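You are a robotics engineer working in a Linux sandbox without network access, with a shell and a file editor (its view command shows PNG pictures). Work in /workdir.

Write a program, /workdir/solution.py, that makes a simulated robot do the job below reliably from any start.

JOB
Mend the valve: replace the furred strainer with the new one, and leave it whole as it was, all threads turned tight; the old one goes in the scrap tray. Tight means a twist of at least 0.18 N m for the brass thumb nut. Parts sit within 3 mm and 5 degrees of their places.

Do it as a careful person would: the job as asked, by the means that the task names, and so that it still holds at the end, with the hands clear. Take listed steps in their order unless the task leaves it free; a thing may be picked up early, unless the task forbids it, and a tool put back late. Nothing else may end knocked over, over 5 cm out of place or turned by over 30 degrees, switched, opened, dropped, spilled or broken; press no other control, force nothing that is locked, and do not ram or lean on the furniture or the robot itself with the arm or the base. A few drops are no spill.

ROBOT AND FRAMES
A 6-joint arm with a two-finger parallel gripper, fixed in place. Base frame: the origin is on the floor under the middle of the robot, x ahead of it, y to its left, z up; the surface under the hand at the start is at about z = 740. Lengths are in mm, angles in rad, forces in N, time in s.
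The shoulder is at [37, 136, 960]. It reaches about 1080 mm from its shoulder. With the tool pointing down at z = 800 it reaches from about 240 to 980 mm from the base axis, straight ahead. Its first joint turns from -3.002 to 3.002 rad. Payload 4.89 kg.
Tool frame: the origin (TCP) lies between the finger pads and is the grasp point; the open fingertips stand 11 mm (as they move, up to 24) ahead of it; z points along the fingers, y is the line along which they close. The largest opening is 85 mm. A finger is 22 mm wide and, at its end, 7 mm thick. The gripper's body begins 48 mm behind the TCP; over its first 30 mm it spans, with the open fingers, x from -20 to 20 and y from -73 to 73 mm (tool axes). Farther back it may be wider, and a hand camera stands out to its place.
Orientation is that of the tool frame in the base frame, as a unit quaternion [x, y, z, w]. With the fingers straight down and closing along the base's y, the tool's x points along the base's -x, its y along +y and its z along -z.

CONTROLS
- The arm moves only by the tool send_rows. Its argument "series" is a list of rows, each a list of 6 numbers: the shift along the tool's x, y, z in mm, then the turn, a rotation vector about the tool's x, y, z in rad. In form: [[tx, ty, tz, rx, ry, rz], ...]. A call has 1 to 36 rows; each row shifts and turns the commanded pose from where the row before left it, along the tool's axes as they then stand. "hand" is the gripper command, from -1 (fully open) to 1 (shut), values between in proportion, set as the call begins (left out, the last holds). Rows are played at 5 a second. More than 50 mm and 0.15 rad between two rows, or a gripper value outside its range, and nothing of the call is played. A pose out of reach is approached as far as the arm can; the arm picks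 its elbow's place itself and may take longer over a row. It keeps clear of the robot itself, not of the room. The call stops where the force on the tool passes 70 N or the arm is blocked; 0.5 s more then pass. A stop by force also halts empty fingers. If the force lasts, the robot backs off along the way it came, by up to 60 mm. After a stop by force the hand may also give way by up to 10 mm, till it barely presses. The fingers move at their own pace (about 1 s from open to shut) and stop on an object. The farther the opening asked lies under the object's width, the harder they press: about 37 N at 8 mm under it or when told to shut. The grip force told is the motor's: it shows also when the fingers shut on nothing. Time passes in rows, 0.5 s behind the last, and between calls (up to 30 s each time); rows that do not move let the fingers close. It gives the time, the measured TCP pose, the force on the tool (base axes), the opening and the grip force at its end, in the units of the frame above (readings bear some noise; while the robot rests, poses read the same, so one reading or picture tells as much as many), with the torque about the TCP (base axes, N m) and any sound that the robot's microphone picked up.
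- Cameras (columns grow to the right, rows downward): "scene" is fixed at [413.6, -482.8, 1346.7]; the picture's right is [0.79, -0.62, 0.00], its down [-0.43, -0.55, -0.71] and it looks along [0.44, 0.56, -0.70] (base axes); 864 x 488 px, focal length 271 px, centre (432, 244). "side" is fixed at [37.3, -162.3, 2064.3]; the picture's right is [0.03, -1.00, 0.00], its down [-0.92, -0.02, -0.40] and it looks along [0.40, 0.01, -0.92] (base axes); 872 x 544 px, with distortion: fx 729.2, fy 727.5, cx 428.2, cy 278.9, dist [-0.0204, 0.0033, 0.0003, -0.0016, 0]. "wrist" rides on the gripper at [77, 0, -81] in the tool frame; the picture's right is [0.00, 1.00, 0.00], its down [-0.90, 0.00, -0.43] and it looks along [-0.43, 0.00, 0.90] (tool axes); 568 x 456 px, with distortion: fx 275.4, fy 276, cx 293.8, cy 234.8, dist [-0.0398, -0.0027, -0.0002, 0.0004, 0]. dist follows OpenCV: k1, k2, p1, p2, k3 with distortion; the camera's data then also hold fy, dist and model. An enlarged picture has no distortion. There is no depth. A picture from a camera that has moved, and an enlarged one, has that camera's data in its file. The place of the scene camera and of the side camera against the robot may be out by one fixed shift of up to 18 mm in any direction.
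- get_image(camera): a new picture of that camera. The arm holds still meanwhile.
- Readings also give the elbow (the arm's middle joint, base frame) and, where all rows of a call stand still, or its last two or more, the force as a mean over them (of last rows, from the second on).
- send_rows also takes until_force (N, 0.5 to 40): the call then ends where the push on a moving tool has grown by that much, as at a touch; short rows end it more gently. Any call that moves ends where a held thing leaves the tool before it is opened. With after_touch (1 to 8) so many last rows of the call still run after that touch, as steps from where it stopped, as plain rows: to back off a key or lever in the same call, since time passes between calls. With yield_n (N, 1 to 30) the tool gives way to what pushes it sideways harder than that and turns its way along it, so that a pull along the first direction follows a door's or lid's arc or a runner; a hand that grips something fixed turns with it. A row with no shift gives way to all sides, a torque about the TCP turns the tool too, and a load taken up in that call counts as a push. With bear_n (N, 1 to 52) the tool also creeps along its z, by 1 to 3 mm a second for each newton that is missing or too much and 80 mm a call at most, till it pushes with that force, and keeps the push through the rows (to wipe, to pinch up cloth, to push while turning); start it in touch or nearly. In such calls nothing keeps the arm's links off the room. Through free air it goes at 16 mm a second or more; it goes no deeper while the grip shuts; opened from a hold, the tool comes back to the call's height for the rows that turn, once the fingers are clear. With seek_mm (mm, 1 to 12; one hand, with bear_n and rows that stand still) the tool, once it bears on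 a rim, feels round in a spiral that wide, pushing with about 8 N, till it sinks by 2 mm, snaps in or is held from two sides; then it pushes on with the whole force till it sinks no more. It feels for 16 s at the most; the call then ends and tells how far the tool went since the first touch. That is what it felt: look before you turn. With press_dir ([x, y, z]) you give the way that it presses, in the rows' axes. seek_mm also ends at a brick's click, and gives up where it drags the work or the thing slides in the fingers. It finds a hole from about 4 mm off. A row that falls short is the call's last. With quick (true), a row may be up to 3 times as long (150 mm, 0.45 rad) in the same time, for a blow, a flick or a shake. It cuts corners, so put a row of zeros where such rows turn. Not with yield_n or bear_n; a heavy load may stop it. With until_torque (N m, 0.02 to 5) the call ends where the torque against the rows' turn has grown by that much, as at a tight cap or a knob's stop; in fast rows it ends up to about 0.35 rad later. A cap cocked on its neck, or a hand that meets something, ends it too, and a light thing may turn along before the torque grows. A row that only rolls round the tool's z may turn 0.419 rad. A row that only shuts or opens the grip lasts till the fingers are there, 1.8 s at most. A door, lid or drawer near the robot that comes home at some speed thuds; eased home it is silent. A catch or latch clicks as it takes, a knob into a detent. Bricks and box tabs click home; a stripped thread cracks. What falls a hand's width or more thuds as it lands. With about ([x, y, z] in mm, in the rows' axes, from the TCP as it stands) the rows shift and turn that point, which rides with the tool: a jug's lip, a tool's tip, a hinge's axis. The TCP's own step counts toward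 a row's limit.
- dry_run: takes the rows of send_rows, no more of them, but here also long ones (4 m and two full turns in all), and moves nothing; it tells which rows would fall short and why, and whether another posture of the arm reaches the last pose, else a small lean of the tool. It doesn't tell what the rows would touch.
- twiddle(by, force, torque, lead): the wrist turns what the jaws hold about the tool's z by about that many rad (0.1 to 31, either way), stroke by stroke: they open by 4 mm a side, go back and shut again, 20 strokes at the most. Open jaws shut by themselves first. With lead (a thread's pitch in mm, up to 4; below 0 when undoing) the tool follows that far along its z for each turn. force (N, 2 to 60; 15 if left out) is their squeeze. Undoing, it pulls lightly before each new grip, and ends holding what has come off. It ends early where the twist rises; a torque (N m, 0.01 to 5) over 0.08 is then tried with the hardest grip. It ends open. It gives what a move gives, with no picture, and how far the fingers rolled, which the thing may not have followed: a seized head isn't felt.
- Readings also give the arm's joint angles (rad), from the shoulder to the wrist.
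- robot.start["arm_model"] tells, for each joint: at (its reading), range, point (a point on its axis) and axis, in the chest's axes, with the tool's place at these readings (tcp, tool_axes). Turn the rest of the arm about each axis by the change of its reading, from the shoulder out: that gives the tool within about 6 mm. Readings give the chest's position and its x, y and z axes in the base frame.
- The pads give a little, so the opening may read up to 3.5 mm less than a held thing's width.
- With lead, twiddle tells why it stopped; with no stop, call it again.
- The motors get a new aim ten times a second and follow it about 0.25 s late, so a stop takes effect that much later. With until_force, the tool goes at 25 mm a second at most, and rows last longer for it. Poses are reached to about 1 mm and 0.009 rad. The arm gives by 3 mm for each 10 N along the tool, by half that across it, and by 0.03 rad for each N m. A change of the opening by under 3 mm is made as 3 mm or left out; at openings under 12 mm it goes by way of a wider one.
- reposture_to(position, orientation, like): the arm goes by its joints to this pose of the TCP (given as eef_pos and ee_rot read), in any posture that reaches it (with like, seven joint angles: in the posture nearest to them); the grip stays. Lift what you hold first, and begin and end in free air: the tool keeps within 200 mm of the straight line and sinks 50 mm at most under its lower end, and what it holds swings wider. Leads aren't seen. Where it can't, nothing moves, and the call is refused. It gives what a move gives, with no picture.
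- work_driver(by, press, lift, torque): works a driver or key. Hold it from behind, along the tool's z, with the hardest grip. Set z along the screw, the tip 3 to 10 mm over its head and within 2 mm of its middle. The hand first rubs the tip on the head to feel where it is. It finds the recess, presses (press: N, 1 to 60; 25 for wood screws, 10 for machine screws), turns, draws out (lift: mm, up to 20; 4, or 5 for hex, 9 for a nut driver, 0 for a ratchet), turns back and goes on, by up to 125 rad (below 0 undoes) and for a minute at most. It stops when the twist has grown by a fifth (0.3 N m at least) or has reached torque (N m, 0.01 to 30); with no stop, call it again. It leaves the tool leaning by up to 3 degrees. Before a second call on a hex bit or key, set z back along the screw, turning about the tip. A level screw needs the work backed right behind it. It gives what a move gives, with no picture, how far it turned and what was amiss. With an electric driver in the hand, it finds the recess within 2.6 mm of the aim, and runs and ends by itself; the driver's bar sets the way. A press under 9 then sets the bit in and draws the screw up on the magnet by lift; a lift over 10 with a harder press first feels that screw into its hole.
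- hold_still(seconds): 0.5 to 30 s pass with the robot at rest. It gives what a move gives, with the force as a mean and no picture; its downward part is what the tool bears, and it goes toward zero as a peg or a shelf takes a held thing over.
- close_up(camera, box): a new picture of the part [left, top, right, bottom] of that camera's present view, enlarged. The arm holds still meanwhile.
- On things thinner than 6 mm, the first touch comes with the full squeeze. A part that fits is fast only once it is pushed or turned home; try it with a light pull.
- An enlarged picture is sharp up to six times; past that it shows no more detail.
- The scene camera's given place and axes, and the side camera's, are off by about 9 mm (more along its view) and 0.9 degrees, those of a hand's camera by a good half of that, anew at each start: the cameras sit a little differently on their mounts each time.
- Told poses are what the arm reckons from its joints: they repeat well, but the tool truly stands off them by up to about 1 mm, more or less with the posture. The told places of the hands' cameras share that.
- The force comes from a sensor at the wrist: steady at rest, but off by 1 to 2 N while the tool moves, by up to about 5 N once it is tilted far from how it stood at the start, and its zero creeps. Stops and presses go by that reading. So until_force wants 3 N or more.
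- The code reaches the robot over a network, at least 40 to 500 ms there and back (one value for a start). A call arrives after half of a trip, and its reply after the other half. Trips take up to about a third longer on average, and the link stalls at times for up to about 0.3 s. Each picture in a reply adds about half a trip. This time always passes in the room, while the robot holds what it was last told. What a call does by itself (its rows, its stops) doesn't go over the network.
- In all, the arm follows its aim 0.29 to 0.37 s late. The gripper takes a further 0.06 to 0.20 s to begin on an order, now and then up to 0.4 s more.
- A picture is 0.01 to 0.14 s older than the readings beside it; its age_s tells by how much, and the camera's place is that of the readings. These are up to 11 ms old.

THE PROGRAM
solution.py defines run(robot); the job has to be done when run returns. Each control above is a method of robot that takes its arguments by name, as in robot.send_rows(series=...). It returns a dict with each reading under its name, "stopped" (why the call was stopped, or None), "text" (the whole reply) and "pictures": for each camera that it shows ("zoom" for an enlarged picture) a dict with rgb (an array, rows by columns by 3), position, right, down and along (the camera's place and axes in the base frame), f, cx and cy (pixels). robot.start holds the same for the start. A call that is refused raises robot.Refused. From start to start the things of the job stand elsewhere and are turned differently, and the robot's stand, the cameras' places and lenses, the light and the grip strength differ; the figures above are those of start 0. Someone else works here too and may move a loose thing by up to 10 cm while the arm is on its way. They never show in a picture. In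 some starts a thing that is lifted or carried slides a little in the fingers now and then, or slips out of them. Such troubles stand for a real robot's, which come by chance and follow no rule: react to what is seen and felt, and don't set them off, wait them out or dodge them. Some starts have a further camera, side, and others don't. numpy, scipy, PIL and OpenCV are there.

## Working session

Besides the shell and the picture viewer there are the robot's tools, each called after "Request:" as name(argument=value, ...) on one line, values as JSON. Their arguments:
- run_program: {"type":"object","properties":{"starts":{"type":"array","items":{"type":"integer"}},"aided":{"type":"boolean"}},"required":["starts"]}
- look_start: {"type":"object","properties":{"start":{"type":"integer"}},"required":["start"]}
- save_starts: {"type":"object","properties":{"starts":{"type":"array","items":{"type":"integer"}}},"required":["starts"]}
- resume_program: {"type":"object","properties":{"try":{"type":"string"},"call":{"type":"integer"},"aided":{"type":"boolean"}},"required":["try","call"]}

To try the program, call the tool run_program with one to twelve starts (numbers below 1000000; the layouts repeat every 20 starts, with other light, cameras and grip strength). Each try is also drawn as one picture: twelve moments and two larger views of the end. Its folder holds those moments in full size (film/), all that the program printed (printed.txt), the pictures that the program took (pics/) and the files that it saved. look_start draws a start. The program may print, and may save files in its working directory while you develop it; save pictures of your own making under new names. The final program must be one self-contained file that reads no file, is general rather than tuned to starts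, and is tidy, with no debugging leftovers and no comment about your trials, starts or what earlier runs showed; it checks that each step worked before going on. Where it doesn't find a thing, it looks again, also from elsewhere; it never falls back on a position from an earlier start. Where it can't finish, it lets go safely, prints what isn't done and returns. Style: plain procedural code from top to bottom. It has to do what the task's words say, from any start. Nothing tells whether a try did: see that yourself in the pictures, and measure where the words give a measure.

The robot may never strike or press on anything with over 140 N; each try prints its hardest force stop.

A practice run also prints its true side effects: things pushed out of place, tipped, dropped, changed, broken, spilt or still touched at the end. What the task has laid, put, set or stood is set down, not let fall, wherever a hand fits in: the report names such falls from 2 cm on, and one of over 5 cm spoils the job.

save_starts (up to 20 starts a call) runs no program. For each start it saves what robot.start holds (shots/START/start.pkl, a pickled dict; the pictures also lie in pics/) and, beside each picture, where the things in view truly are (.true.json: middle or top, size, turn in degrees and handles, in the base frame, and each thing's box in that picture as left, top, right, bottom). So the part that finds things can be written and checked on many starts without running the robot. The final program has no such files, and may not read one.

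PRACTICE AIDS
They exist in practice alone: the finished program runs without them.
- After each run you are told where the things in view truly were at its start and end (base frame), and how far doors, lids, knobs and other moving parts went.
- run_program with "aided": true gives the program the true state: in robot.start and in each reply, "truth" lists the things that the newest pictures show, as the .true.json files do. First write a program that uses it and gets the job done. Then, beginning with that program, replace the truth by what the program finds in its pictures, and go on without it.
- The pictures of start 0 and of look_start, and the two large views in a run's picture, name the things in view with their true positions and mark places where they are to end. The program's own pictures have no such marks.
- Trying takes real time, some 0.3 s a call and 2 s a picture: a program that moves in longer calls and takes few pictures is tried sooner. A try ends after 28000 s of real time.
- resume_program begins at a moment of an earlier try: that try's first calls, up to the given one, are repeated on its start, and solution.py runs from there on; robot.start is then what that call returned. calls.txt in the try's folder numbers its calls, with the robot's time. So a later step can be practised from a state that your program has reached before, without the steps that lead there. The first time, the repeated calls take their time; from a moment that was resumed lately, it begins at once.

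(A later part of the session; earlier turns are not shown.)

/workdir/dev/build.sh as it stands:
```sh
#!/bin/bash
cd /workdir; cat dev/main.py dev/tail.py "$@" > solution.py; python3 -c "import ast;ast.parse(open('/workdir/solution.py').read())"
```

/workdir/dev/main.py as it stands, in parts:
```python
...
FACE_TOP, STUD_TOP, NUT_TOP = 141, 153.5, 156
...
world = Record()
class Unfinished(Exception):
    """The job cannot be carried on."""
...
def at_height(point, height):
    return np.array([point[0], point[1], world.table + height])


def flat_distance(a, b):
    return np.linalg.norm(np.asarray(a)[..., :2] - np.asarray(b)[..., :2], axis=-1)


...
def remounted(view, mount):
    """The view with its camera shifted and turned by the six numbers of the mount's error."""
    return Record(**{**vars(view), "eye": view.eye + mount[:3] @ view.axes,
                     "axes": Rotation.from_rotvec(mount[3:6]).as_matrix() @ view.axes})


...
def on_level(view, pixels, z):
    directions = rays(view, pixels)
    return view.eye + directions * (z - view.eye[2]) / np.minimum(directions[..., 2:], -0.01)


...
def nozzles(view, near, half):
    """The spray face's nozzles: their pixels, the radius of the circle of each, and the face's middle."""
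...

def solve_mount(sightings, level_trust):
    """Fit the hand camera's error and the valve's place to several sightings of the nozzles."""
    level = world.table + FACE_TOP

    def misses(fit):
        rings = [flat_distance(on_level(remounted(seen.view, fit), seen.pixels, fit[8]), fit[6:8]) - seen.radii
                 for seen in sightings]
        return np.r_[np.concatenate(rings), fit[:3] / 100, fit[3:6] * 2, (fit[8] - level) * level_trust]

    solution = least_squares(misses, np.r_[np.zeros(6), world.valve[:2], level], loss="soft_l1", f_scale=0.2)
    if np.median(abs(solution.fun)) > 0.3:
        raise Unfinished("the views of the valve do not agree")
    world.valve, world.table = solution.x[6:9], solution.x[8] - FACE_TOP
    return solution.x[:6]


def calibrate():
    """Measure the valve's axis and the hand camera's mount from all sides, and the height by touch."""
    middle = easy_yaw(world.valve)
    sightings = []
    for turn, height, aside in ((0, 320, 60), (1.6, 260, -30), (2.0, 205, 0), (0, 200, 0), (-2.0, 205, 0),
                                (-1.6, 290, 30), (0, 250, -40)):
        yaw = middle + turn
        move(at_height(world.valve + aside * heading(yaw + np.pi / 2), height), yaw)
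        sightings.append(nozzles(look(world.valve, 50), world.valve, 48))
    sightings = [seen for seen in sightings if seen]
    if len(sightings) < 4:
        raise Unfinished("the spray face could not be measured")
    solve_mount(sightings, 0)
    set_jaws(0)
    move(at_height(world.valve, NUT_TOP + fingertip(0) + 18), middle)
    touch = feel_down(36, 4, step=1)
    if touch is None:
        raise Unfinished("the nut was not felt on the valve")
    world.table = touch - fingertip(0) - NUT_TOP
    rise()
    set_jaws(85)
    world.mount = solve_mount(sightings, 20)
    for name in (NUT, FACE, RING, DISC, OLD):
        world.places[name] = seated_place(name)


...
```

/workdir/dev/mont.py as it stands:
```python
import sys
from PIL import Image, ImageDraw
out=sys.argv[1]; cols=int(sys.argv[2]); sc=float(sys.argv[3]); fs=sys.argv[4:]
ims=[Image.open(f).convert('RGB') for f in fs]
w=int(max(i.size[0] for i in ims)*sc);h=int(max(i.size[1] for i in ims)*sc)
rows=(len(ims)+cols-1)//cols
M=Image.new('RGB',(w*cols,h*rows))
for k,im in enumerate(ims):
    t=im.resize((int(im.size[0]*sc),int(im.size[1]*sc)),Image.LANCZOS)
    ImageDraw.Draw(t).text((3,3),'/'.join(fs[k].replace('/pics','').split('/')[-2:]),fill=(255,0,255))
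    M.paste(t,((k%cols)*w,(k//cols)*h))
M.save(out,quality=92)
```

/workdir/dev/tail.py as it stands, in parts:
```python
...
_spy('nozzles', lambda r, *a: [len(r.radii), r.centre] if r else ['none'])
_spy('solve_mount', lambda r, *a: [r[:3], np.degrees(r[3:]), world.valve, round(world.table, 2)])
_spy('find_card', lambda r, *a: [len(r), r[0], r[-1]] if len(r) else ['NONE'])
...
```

```bash
cd /workdir; cat runs/018_start0/log.txt; cat runs/018_start0/calls.txt; grep -h "stopped in\|touch" runs/00[3-7]*/printed.txt | cut -c1-260 | head
```

```text
[0 t=0] valve_candidates [[ 509.  -99.  881.]
 [ 770. -143.  881.]] cpu=0.0
[2 t=3] nozzles 35 [506.94 -95.32 881.88] cpu=0.1
[2 t=3] find_valve [506.94 -95.32 881.88] truth [509.0, -90.0, 889.0] tilt 0 cpu=0.2
[4 t=5] nozzles 35 [506.93 -95.39 882.59] cpu=0.0
[6 t=10] nozzles 34 [512.89 -90.58 882.52] cpu=0.0
[8 t=12] nozzles 30 [512.89 -88.93 882.52] cpu=0.0
[10 t=17] nozzles 29 [507.45 -94.75 882.41] cpu=0.0
[12 t=22] nozzles 29 [504.19 -87.81 882.49] cpu=0.0
[14 t=25] nozzles 34 [503.14 -89.1  882.65] cpu=0.0
[16 t=29] nozzles 33 [507.21 -94.61 882.21] cpu=0.0
[16 t=29] solve_mount [  3.51  10.89 -26.08] [-0.01 -0.31 -0.14] [508.13 -90.15 911.12] 770.12 cpu=0.0
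[19 t=42] feel_down None [-0.3, -0.2, 0.3] cpu=0.0
1 2.8 s send_rows
2 3.2 s close_up
3 5.2 s send_rows
4 5.5 s close_up
5 9.6 s send_rows
6 9.9 s close_up
7 12.1 s send_rows
8 12.5 s close_up
9 17.2 s send_rows
10 17.6 s close_up
11 22.3 s send_rows
12 22.6 s close_up
13 24.7 s send_rows
14 25.0 s close_up
15 29.2 s send_rows
16 29.5 s close_up
17 32.0 s send_rows
18 33.7 s send_rows
19 41.8 s send_rows
20 44.8 s send_rows
21 47.1 s send_rows
touch t 11.9 [509.7, 110.0, 751.0] [0.0, 1.0, 0.0, 0.0] F [0.1, 0.2, 1.1] T [-0.05, 0.02, 0.01] op 85.2 0.1 stopped in row 24: the force on the tool changed by as much as was asked; the commanded pose now lies on the row's line, as far along as the tool got
touch t 19.8 [508.7, 110.1, 759.0] [0.0, 1.0, 0.0, 0.0] F [0.1, 0.6, 0.3] T [-0.11, 0.0, 0.0] op 60.0 0.1 stopped in row 15: the force on the tool changed by as much as was asked; the commanded pose now lies on the row's line, as far along as the tool got
touch t 27.3 [508.7, 110.1, 760.7] [0.0, 1.0, 0.0, 0.0] F [0.0, -0.1, 0.3] T [0.01, 0.0, 0.01] op 52.4 0.0 stopped in row 14: the force on the tool changed by as much as was asked; the commanded pose now lies on the row's line, as far along as the tool got
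touch t 34.5 [509.1, 109.1, 762.5] [0.0, 1.0, 0.0, 0.0] F [-0.6, 0.0, 0.4] T [-0.02, -0.08, 0.0] op 40.4 0.1 stopped in row 12: the force on the tool changed by as much as was asked; the commanded pose now lies on the row's line, as far along as the tool got
touch t 41.4 [509.4, 110.7, 763.8] [0.0, 1.0, 0.0, 0.0] F [-0.4, -0.1, 0.5] T [0.0, -0.06, 0.0] op 27.2 0.0 stopped in row 10: the force on the tool changed by as much as was asked; the commanded pose now lies on the row's line, as far along as the tool got
touch t 48.3 [508.4, 109.4, 764.0] [0.0, 1.0, 0.0, 0.0] F [-0.3, -0.1, 0.6] T [0.0, -0.01, 0.01] op 0.0 25.4 stopped in row 10: the force on the tool changed by as much as was asked; the commanded pose now lies on the row's line, as far along as the tool got
touch t 290.0 [540.7, -60.4, 770.8] [0.0, 1.0, -0.001, 0.001] F [-0.2, 0.4, 0.6] T [-0.08, -0.04, 0.01] op 26.8 34.0 stopped in row 4: the force on the tool changed by as much as was asked; the commanded pose now lies on the row's line, as far along as the too
touch t 312.8 [460.5, -60.5, 761.0] [0.0, 1.0, 0.0, 0.003] F [0.2, 1.0, 0.3] T [-0.15, 0.03, 0.0] op 52.0 30.6 stopped in row 12: the force on the tool changed by as much as was asked; the commanded pose now lies on the row's line, as far along as the tool got
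touch t 335.5 [460.7, 50.1, 771.0] [0.0, 1.0, 0.001, 0.002] F [1.0, 0.7, 0.4] T [-0.13, 0.11, 0.0] op 58.8 30.1 stopped in row 9: the force on the tool changed by as much as was asked; the commanded pose now lies on the row's line, as far along as the tool got
touch t 358.9 [459.8, 159.8, 764.7] [0.0, 1.0, -0.001, -0.002] F [0.1, 0.5, 0.7] T [-0.07, 0.04, 0.01] op 36.0 30.2 stopped in row 11: the force on the tool changed by as much as was asked; the commanded pose now lies on the row's line, as far along as the too
```

```bash
cd /workdir; python3 - <<'E'
s=open('dev/main.py').read()
a=s.index('def solve_mount'); b=s.index('def calibrate')
s=s[:a]+'''def solve_mount(sightings):
    """Fit the hand camera's error and the valve's axis to several sightings of the nozzles."""
    def misses(fit):
        rings = [flat_distance(on_level(remounted(seen.view, fit), seen.pixels, world.table + FACE_TOP), fit[6:])
                 - seen.radii for seen in sightings]
        return np.r_[np.concatenate(rings), fit[:3] / 100, fit[3:6] * 2]

    solution = least_squares(misses, np.r_[np.zeros(6), world.valve[:2]], loss="soft_l1", f_scale=0.2)
    if np.median(abs(solution.fun)) > 0.3:
        raise Unfinished("the views of the valve do not agree")
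    world.mount, world.valve = solution.x[:6], at_height(solution.x[6:], FACE_TOP)


'''+s[b:]
s=s.replace("    solve_mount(sightings, 0)\n","    solve_mount(sightings)\n").replace("    world.mount = solve_mount(sightings, 20)\n","    solve_mount(sightings)\n")
open('dev/main.py','w').write(s)
s=open('dev/tail.py').read()
s=s.replace("[r[:3], np.degrees(r[3:]), world.valve","[world.mount[:3], np.degrees(world.mount[3:]), world.valve")
open('dev/tail.py','w').write(s)
E
dev/build.sh
```

```text
(no output)
```

Request:
run_program(starts=[0], aided=true)

```text
start 0: the program ran to its end; ended at 945 s after 496 calls; force stops 0; side effects: none; picture: runs/019_start0/film.png
truly, at the start (base frame, mm): new strainer middle [416.0, 70.0, 749.0], turned 71.0 degrees; blue bumper ring middle [509.0, -90.0, 858.0], turned -90.0 degrees; spray face middle [509.0, -90.0, 876.0], turned -90.0 degrees; brass thumb nut middle [509.0, -90.0, 889.0], turned -90.0 degrees; scrap tray top [488.0, -362.0, 744.0], turned -65.0 degrees
truly, at the end (base frame, mm): new strainer middle [510.0, -90.0, 853.0], turned 55.0 degrees; blue bumper ring middle [510.0, -91.0, 858.0], turned -110.0 degrees; spray face middle [510.0, -90.0, 876.0], turned -90.0 degrees; brass thumb nut middle [406.0, -222.0, 754.0], turned 42.0 degrees; furred strainer middle [469.0, -326.0, 753.0], turned -113.0 degrees; scrap tray top [470.0, -328.0, 744.0], turned -57.0 degrees; scrap tray middle [470.0, -328.0, 752.0], turned -57.0 degrees
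Stopped: the thumb nut could not be picked up. Not done: tighten the thumb nut.
```

```bash
cd /workdir; cut -c1-190 runs/019_start0/log.txt | head -190
```

```text
[0 t=0] valve_candidates [[ 509.  -99.  881.]
 [ 770. -143.  881.]] cpu=0.0
[2 t=3] nozzles 35 [506.85 -95.34 882.01] cpu=0.1
[2 t=3] find_valve [506.85 -95.34 882.01] truth [509.0, -90.0, 889.0] tilt 0 cpu=0.2
[4 t=5] nozzles 35 [507.02 -95.55 882.67] cpu=0.0
[6 t=10] nozzles 34 [512.83 -90.68 882.74] cpu=0.0
[8 t=12] nozzles 30 [512.78 -88.91 882.87] cpu=0.0
[10 t=17] nozzles 29 [507.4  -94.81 882.5 ] cpu=0.0
[12 t=22] nozzles 29 [504.32 -87.58 882.58] cpu=0.0
[14 t=25] nozzles 34 [503.09 -89.1  882.83] cpu=0.0
[16 t=29] nozzles 34 [507.18 -94.78 882.21] cpu=0.0
[16 t=29] solve_mount [ 3.7  -1.59  0.28] [-0.04 -0.25 -0.19] [508.1  -90.13 882.01] 741.01 cpu=0.0
[19 t=39] feel_down 919.9 [-0.5, -0.1, 0.8] cpu=0.0
[21 t=43] solve_mount [ 3.7  -2.26  1.7 ] [-0.04 -0.25 -0.19] [508.1  -90.13 880.44] 739.44 cpu=0.0
[34 t=60] find_card 1092 [ 689.49 -307.2   739.44] [ 998.08   63.83 1009.44] cpu=0.6
[34 t=60] map_table 1990 cpu=0.0
[34 t=60] tray_outline [ 482.1  -356.64] 124.0 118.0 cpu=0.0
[34 t=60] part_candidates new strainer [[415.0, 70.0, 748.0]] cpu=0.0
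[38 t=69] fit_part    new strainer [415.33  69.75 747.37] [0. 0. 1.] 0.19 cpu=0.0
[38 t=69] measure new strainer True [414.93  69.71 748.44] truth [416.0, 70.0, 749.0] tilt 0 cpu=0.1
[38 t=69] survey cpu=0.9
[46 t=85] turn_nut -4.0 [-0.02, -0.07, -0.03] [2.7, 1.7, 0.0] [508.3, -89.5, 906.8] False cpu=0.0
[53 t=99] turn_nut -3.99 [0.02, 0.02, -0.02] [1.9, 2.4, 1.0] [508.6, -89.8, 907.8] False cpu=0.0
[60 t=112] turn_nut -4.0 [-0.09, 0.05, -0.02] [0.4, 4.6, 1.4] [508.3, -89.2, 908.3] False cpu=0.0
[67 t=126] turn_nut -4.0 [-0.06, -0.1, -0.02] [-3.3, 2.6, 0.6] [508.3, -89.3, 908.3] False cpu=0.0
[74 t=140] turn_nut -4.01 [0.0, 0.04, -0.02] [4.7, 4.8, 0.2] [508.6, -89.3, 909.1] False cpu=0.0
[81 t=154] turn_nut -4.0 [-0.04, -0.07, -0.03] [2.6, 2.3, 0.6] [508.4, -89.1, 909.7] False cpu=0.0
[88 t=169] turn_nut -4.0 [0.13, -0.15, -0.03] [2.3, 2.1, 0.8] [508.4, -88.7, 910.1] False cpu=0.0
[95 t=183] turn_nut -4.01 [0.05, 0.11, -0.01] [2.6, 2.8, -0.4] [508.4, -89.1, 910.8] False cpu=0.0
[96 t=185] nut_is_free False [-0.1, 0.4, -0.5] [508.4, -89.1, 910.8] cpu=0.0
[103 t=198] turn_nut -4.0 [0.0, 0.0, -0.02] [-0.3, 0.3, 0.9] [508.3, -89.5, 912.0] False cpu=0.0
[104 t=200] nut_is_free False [-1.0, 0.8, 1.0] [508.3, -89.5, 912.0] cpu=0.0
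[111 t=214] turn_nut -4.0 [0.04, -0.08, 0.01] [1.7, 2.9, 0.3] [508.1, -89.6, 911.9] False cpu=0.0
[112 t=216] nut_is_free True [-0.7, 0.0, -0.5] [508.5, -90.3, 922.3] cpu=0.0
[115 t=218]    !! send_rows {} stopped in row 13: the held thing left the tool; the commanded pose is now the measured one thud, thud [442.5, -170.3, 949.6] [0.3, 0.3, 0.5] 15.1
[115 t=221] set_down False [ 442.5 -170.3  949.6] cpu=0.1
[120 t=230] fit_part    thumb nut [ 404.94 -318.01  744.88] [ 0.1  -0.97  0.24] 0.71 cpu=0.5
[120 t=230] measure thumb nut True [ 442.5  -170.3   749.44] truth [407.0, -323.0, 747.0] tilt 180 cpu=0.5
[121 t=230] plan_grip thumb nut -0.48 0.8 cpu=0.0
[125 t=239] fit_pose    hover thumb nut [ 1.06 -2.3   0.  ] 0.9 truth [407.0, -323.0, 747.0] tilt 180 cpu=0.0
[131 t=251] pick thumb nut False None 34.0 0.1 truth [402.0, -317.0, 747.0] tilt 180 cpu=0.1
[137 t=264] fit_part    thumb nut [ 400.95 -316.67  746.61] [ 0.  0. -1.] 0.24 cpu=0.0
[137 t=264] measure thumb nut True [ 406.   -320.31  744.88] truth [402.0, -317.0, 747.0] tilt 180 cpu=0.1
[139 t=264] plan_grip thumb nut 0.0 0.8 cpu=0.2
[149 t=285] pick thumb nut False None 30.5 0.0 truth [387.0, -291.0, 747.0] tilt 180 cpu=0.2
[155 t=297] fit_part    thumb nut [ 386.28 -290.93  746.72] [ 0.  0. -1.] 0.26 cpu=0.0
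[155 t=297] measure thumb nut True [ 400.95 -316.67  746.61] truth [387.0, -291.0, 747.0] tilt 180 cpu=0.1
[160 t=297] plan_grip thumb nut 0.0 -0.6 cpu=0.2
[164 t=307] fit_pose    hover thumb nut [-1.3   0.75  0.  ] 0.62 truth [387.0, -291.0, 747.0] tilt 180 cpu=0.0
[168 t=315] pick thumb nut True [ 7.79 -0.   19.59] 26.7 30.2 truth [386.0, -292.0, 748.0] tilt 180 cpu=0.2
[173 t=327] feel_down 764.8 [1.7, 0.8, 0.7] cpu=0.0
[175 t=331] set_down True [ 431.4 -249.6  786.9] cpu=0.1
[175 t=331] take_off thumb nut cpu=1.4
[175 t=331] plan_grip spray face 0.0 0.0 cpu=0.0
[183 t=346] pick spray face True [ 0.5   0.   17.36] 52.1 33.9 truth [509.0, -90.0, 876.0] tilt 0 cpu=0.0
[188 t=356] feel_down 761.8 [0.3, 0.3, 0.7] cpu=0.0
[190 t=360] set_down True [536.9  58.2 793.7] cpu=0.1
[190 t=360] take_off spray face cpu=0.1
[190 t=360] plan_grip bumper ring 0.0 0.0 cpu=0.0
[198 t=374] pick bumper ring True [ 0.15  0.   15.86] 58.9 33.2 truth [509.0, -91.0, 858.0] tilt 0 cpu=0.0
[203 t=384] feel_down 769.1 [0.7, 0.4, 0.2] cpu=0.0
[205 t=388] set_down True [643.6 -38.1 801.1] cpu=0.1
[205 t=388] take_off bumper ring cpu=0.1
[205 t=388] plan_grip flow disc 0.0 0.0 cpu=0.0
[213 t=402] pick flow disc True [ 0.26 -0.   20.16] 35.9 32.6  cpu=0.0
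[218 t=412] feel_down 764.3 [0.2, 0.0, 0.2] cpu=0.0
[220 t=416] set_down True [ 572.  -230.8  796.1] cpu=0.1
[220 t=416] take_off flow disc cpu=0.1
[223 t=422] tray_outline [ 468.01 -325.88] 120.0 117.0 cpu=0.0
[223 t=422] plan_grip furred strainer 0.0 0.0 cpu=0.0
[230 t=435] pick furred strainer True [-0.21 -0.   18.66] 40.0 33.1 truth [509.0, -90.0, 853.0] tilt 0 cpu=0.0
[235 t=445] feel_down 771.1 [0.7, 0.5, 1.2] cpu=0.0
[237 t=449] set_down True [ 467.9 -325.5  802.9] cpu=0.0
[243 t=460] fit_part    furred strainer [ 467.67 -325.87  752.36] [0. 0. 1.] 0.2 cpu=0.0
[243 t=460] measure furred strainer True [ 468.01 -325.88  752.49] truth [469.0, -326.0, 753.0] tilt 0 cpu=0.1
[246 t=466] tray_outline [ 467.02 -324.92] 121.0 117.0 cpu=0.0
[246 t=466] scrap furred strainer cpu=0.2
[251 t=476] fit_part    new strainer [415.02  69.7  747.64] [0. 0. 1.] 0.18 cpu=0.0
[251 t=476] measure new strainer True [415.33  69.75 747.37] truth [416.0, 70.0, 749.0] tilt 0 cpu=0.1
[252 t=476] plan_grip new strainer 0.0 0.0 cpu=0.2
[256 t=485] fit_pose    hover new strainer [0.37 0.14 0.  ] 0.12 truth [416.0, 70.0, 749.0] tilt 0 cpu=0.0
[260 t=492] pick new strainer True [ 0.71  0.   18.36] 39.7 31.9 truth [416.0, 70.0, 749.0] tilt 0 cpu=0.3
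[264 t=506] feel_down 870.0 [0.2, -0.1, 1.0] cpu=0.0
[264 t=506] lower_onto_stud new strainer True [509.4 -90.  870. ] -0.8 truth [510.0, -90.0, 853.0] tilt 0 cpu=0.0
[266 t=510] put_on new strainer cpu=0.4
[272 t=520] fit_part    flow disc [ 571.48 -231.06  743.73] [0. 0. 1.] 0.17 cpu=0.0
[272 t=520] measure flow disc True [ 572.1  -230.13  743.99] truth [572.0, -231.0, 744.0] tilt 0 cpu=0.1
[273 t=520] plan_grip flow disc 0.8 0.0 cpu=0.2
[277 t=531] fit_pose    hover flow disc [ 0.06 -0.4   0.  ] 0.17 truth [572.0, -231.0, 744.0] tilt 0 cpu=0.0
[283 t=542] pick flow disc False None 40.5 0.0 truth [642.0, -246.0, 744.0] tilt 0 cpu=0.3
[289 t=554] fit_part    flow disc [ 640.7  -246.    743.55] [0. 0. 1.] 0.26 cpu=0.0
[289 t=554] measure flow disc True [ 571.54 -231.46  743.73] truth [642.0, -246.0, 744.0] tilt 0 cpu=0.1
[290 t=554] plan_grip flow disc 0.0 0.0 cpu=0.2
[294 t=563] fit_pose    hover flow disc [ 0.2  -0.29  0.  ] 0.13 truth [642.0, -246.0, 744.0] tilt 0 cpu=0.0
[298 t=571] pick flow disc True [ 0.28 -0.   20.35] 35.6 30.6 truth [642.0, -247.0, 745.0] tilt 0 cpu=0.3
[302 t=583] feel_down 885.9 [0.2, 0.3, 1.2] cpu=0.0
[302 t=583] lower_onto_stud flow disc True [508.1 -89.8 885.9] -0.4 truth [509.0, -90.0, 867.0] tilt 0 cpu=0.0
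[304 t=587] put_on flow disc cpu=0.7
[310 t=597] fit_part    bumper ring [643.31 -38.56 752.29] [0. 0. 1.] 0.16 cpu=0.0
[310 t=597] measure bumper ring True [644.1  -38.13 752.97] truth [645.0, -38.0, 754.0] tilt 0 cpu=0.1
[311 t=597] plan_grip bumper ring 0.0 0.0 cpu=0.2
[315 t=606] fit_pose    hover bumper ring [0.36 0.14 0.  ] 0.07 truth [645.0, -38.0, 754.0] tilt 0 cpu=0.0
[319 t=614] pick bumper ring True [-0.28  0.   16.01] 58.9 31.2 truth [644.0, -39.0, 754.0] tilt 0 cpu=0.3
[320 t=614]    !! send_rows {} stopped in row 9: the held thing left the tool; the commanded pose is now the measured one None [644.2, -38.7, 915.5] [0.6, 0.1, 0.6] 49.1
[320 t=616] lower_onto_stud bumper ring False [644.2 -38.7 915.5] None truth [634.0, -39.0, 754.0] tilt 0 cpu=0.0
[326 t=626] fit_part    bumper ring [632.96 -39.65 752.87] [0. 0. 1.] 0.19 cpu=0.0
[326 t=626] measure bumper ring True [644.2  -38.7  749.44] truth [634.0, -39.0, 754.0] tilt 0 cpu=0.1
[327 t=626] plan_grip bumper ring 0.0 0.0 cpu=0.2
[331 t=635] fit_pose    hover bumper ring [0.06 0.02 0.  ] 0.07 truth [634.0, -39.0, 754.0] tilt 0 cpu=0.0
[335 t=643] pick bumper ring True [-0.07 -0.   15.73] 58.3 36.1 truth [634.0, -39.0, 754.0] tilt 0 cpu=0.3
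[339 t=657] feel_down 872.6 [-0.5, 0.3, 1.2] cpu=0.0
[339 t=657] lower_onto_stud bumper ring True [508.5 -90.5 872.6] -0.1 truth [510.0, -91.0, 858.0] tilt 0 cpu=0.0
[341 t=660] put_on bumper ring cpu=0.7
[347 t=671] fit_part    spray face [536.16  57.77 745.03] [0. 0. 1.] 0.54 cpu=0.4
[347 t=671] fit_part    spray face [501.   -48.52 747.34] [0. 0. 1.] 18.92 cpu=0.8
[347 t=671] measure spray face True [536.1   57.87 743.55] truth [538.0, 58.0, 745.0] tilt 0 cpu=1.3
[348 t=671] plan_grip spray face 0.0 0.0 cpu=0.2
[352 t=681] fit_pose    hover spray face [-0.04  0.37  0.  ] 0.22 truth [538.0, 58.0, 745.0] tilt 0 cpu=0.0
[356 t=689] pick spray face True [ 0.72 -0.   17.37] 52.1 32.0 truth [538.0, 58.0, 745.0] tilt 0 cpu=0.3
[360 t=700] feel_down 893.7 [-0.8, 1.5, 0.8] cpu=0.0
[360 t=700] lower_onto_stud spray face True [508.7 -89.8 893.7] 0.9 truth [510.0, -90.0, 877.0] tilt 1 cpu=0.0
[362 t=703] put_on spray face cpu=1.6
[368 t=714] fit_part    thumb nut [ 404.87 -221.66  752.44] [-0.67  0.74  0.  ] 0.27 cpu=0.5
[368 t=714] measure thumb nut True [ 404.1  -218.13  754.04] truth [406.0, -222.0, 754.0] tilt 90 cpu=0.5
[370 t=714] plan_grip thumb nut 0.02 -0.6 cpu=0.0
[373 t=723] pick thumb nut False None 43.2 0.1 truth [406.0, -222.0, 754.0] tilt 90 cpu=0.0
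[379 t=733] fit_part    thumb nut [ 404.74 -221.67  752.29] [-0.67  0.74  0.01] 0.26 cpu=0.4
[379 t=733] measure thumb nut True [ 404.87 -221.66  752.44] truth [406.0, -222.0, 754.0] tilt 90 cpu=0.4
[381 t=733] plan_grip thumb nut 0.02 -0.6 cpu=0.0
[384 t=742] pick thumb nut False None 42.9 0.1 truth [406.0, -222.0, 754.0] tilt 90 cpu=0.0
[390 t=753] fit_part    thumb nut [ 404.83 -221.84  751.86] [-0.67  0.74  0.01] 0.29 cpu=0.3
[390 t=753] measure thumb nut True [ 404.74 -221.67  752.29] truth [406.0, -222.0, 754.0] tilt 90 cpu=0.4
[392 t=753] plan_grip thumb nut 0.02 -0.6 cpu=0.0
[395 t=762] pick thumb nut False None 43.5 0.0 truth [406.0, -222.0, 754.0] tilt 90 cpu=0.0
[401 t=772] fit_part    thumb nut [ 404.74 -221.58  752.31] [-0.67  0.74  0.  ] 0.27 cpu=0.5
[401 t=772] measure thumb nut True [ 404.83 -221.84  751.86] truth [406.0, -222.0, 754.0] tilt 90 cpu=0.5
[403 t=772] plan_grip thumb nut 0.02 -0.6 cpu=0.0
[406 t=782] pick thumb nut False None 43.2 0.0 truth [406.0, -222.0, 754.0] tilt 90 cpu=0.0
[412 t=792] fit_part    thumb nut [ 404.68 -221.91  751.83] [-0.68  0.74  0.01] 0.3 cpu=0.4
[412 t=792] measure thumb nut True [ 404.74 -221.58  752.31] truth [406.0, -222.0, 754.0] tilt 90 cpu=0.5
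[414 t=792] plan_grip thumb nut 0.03 -0.6 cpu=0.0
[417 t=802] pick thumb nut False None 43.2 0.0 truth [406.0, -222.0, 754.0] tilt 90 cpu=0.0
[423 t=813] fit_part    thumb nut [ 404.59 -221.86  751.84] [-0.67  0.74  0.01] 0.27 cpu=0.4
[423 t=813] measure thumb nut True [ 404.68 -221.91  751.83] truth [406.0, -222.0, 754.0] tilt 90 cpu=0.5
[425 t=813] plan_grip thumb nut 0.02 -0.6 cpu=0.0
[428 t=822] pick thumb nut False None 43.2 0.1 truth [406.0, -222.0, 754.0] tilt 90 cpu=0.0
[434 t=833] fit_part    thumb nut [ 404.74 -221.68  752.11] [-0.67  0.74  0.01] 0.27 cpu=0.4
[434 t=833] measure thumb nut True [ 404.59 -221.86  751.84] truth [406.0, -222.0, 754.0] tilt 90 cpu=0.4
[436 t=833] plan_grip thumb nut 0.02 -0.6 cpu=0.0
[439 t=842] pick thumb nut False None 43.5 0.1 truth [406.0, -222.0, 754.0] tilt 90 cpu=0.0
[445 t=852] fit_part    thumb nut [ 404.51 -221.63  752.37] [-0.68  0.74  0.01] 0.29 cpu=0.4
[445 t=852] measure thumb nut True [ 404.74 -221.68  752.11] truth [406.0, -222.0, 754.0] tilt 90 cpu=0.5
[447 t=852] plan_grip thumb nut 0.03 -0.6 cpu=0.0
[450 t=862] pick thumb nut False None 42.9 0.0 truth [406.0, -222.0, 754.0] tilt 90 cpu=0.0
[456 t=872] fit_part    thumb nut [ 404.66 -221.67  752.35] [-0.68  0.74  0.  ] 0.28 cpu=0.4
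[456 t=872] measure thumb nut True [ 404.51 -221.63  752.37] truth [406.0, -222.0, 754.0] tilt 90 cpu=0.5
[458 t=872] plan_grip thumb nut 0.03 -0.6 cpu=0.0
[461 t=881] pick thumb nut False None 43.5 0.0 truth [406.0, -222.0, 754.0] tilt 90 cpu=0.0
[467 t=892] fit_part    thumb nut [ 404.7  -221.79  752.23] [-0.66  0.75  0.01] 0.28 cpu=0.4
[467 t=892] measure thumb nut True [ 404.66 -221.67  752.35] truth [406.0, -222.0, 754.0] tilt 90 cpu=0.5
[469 t=892] plan_grip thumb nut 0.01 -0.6 cpu=0.0
[472 t=901] pick thumb nut False None 43.5 0.0 truth [406.0, -222.0, 754.0] tilt 90 cpu=0.0
[478 t=911] fit_part    thumb nut [ 404.78 -221.78  752.2 ] [-0.67  0.74  0.01] 0.3 cpu=0.5
[478 t=911] measure thumb nut True [ 404.7  -221.79  752.23] truth [406.0, -222.0, 754.0] tilt 90 cpu=0.5
[480 t=911] plan_grip thumb nut 0.02 -0.6 cpu=0.0
[483 t=920] pick thumb nut False None 42.9 0.0 truth [406.0, -222.0, 754.0] tilt 90 cpu=0.0
[489 t=931] fit_part    thumb nut [ 404.7  -221.77  752.03] [-0.68  0.74  0.01] 0.27 cpu=0.4
[489 t=931] measure thumb nut True [ 404.78 -221.78  752.2 ] truth [406.0, -222.0, 754.0] tilt 90 cpu=0.5
[491 t=931] plan_grip thumb nut 0.03 -0.6 cpu=0.0
[494 t=941] pick thumb nut False None 43.5 0.0 truth [406.0, -222.0, 754.0] tilt 90 cpu=0.0
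```

View /workdir/runs/019_start0/film.png

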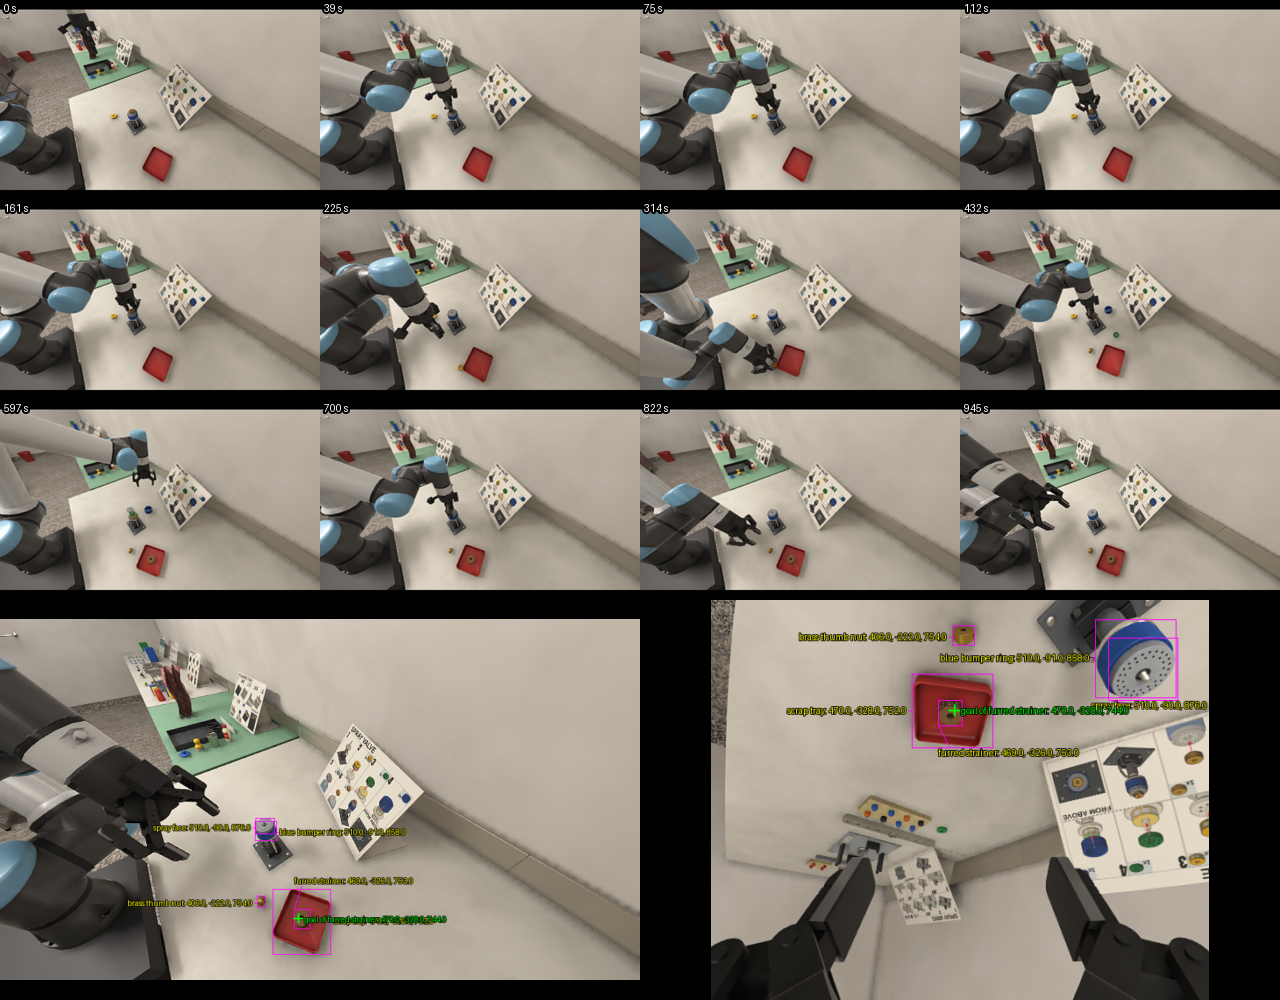

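```bash
cd /workdir; ls runs/019_start0/pics | grep png | tr '\n' ' '; sed -n 112,176p runs/019_start0/calls.txt | tr '\n' ';'
```

```text
000_scene.png 000_side.png 000_wrist.png 002_zoom.png 005_zoom.png 007_zoom.png 010_zoom.png 013_zoom.png 016_zoom.png 018_zoom.png 021_zoom.png 031_wrist.png 034_wrist.png 036_wrist.png 038_wrist.png 041_wrist.png 043_wrist.png 046_zoom.png 049_zoom.png 148_zoom.png 150_zoom.png 156_zoom.png 167_zoom.png 169_zoom.png 187_zoom.png 190_zoom.png 199_zoom.png 264_wrist.png 284_zoom.png 286_zoom.png 289_wrist.png 292_zoom.png 294_zoom.png 300_zoom.png 315_zoom.png 317_zoom.png 322_zoom.png 333_zoom.png 335_zoom.png 341_zoom.png 355_zoom.png 358_zoom.png 363_zoom.png 372_zoom.png 374_zoom.png 380_zoom.png 395_zoom.png 397_zoom.png 402_zoom.png 417_zoom.png 419_zoom.png 428_zoom.png 430_zoom.png 440_zoom.png 442_zoom.png 451_zoom.png 453_zoom.png 463_zoom.png 465_zoom.png 474_zoom.png 476_zoom.png 486_zoom.png 488_zoom.png 497_zoom.png 499_zoom.png 509_zoom.png 511_zoom.png 520_zoom.png 522_zoom.png 531_zoom.png 533_zoom.png 543_zoom.png 545_zoom.png 112 215.9 s send_rows;113 216.4 s dry_run;114 218.0 s send_rows;115 221.4 s send_rows;116 223.6 s send_rows;117 225.3 s send_rows;118 225.6 s close_up;119 230.0 s send_rows;120 230.3 s close_up;121 231.3 s dry_run;122 233.3 s send_rows;123 236.2 s send_rows;124 238.7 s send_rows;125 239.1 s close_up;126 240.8 s send_rows;127 243.2 s send_rows;128 245.6 s send_rows;129 246.7 s send_rows;130 249.5 s send_rows;131 251.3 s send_rows;132 253.1 s send_rows;133 256.1 s send_rows;134 258.6 s send_rows;135 259.0 s close_up;136 263.5 s send_rows;137 263.8 s close_up;138 264.6 s dry_run;139 264.9 s dry_run;140 266.7 s send_rows;141 270.4 s send_rows;142 273.0 s send_rows;143 274.6 s send_rows;144 277.0 s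 send_rows;145 278.1 s send_rows;146 279.9 s send_rows;147 281.1 s send_rows;148 283.0 s send_rows;149 284.9 s send_rows;150 286.9 s send_rows;151 289.6 s send_rows;152 292.6 s send_rows;153 292.9 s close_up;154 297.4 s send_rows;155 297.7 s close_up;156 298.4 s dry_run;157 298.8 s dry_run;158 299.1 s dry_run;159 299.4 s dry_run;160 299.7 s dry_run;161 301.5 s send_rows;162 305.1 s send_rows;163 307.4 s send_rows;164 307.8 s close_up;165 309.6 s send_rows;166 311.9 s send_rows;167 313.7 s send_rows;168 314.9 s send_rows;169 315.3 s dry_run;170 318.6 s send_rows;171 322.2 s send_rows;172 324.8 s send_rows;173 327.4 s send_rows;174 329.4 s send_rows;175 331.1 s send_rows;176 332.7 s send_rows;
```

```bash
cd /workdir/runs/019_start0/pics; python3 ../../../dev/mont.py /workdir/v/a.jpg 4 0.8 031_wrist.png 034_wrist.png 038_wrist.png 043_wrist.png 148_zoom.png 150_zoom.png 156_zoom.png 167_zoom.png 169_zoom.png 187_zoom.png 190_zoom.png 199_zoom.png 355_zoom.png 358_zoom.png 395_zoom.png 397_zoom.png
```

```text
(no output)
```

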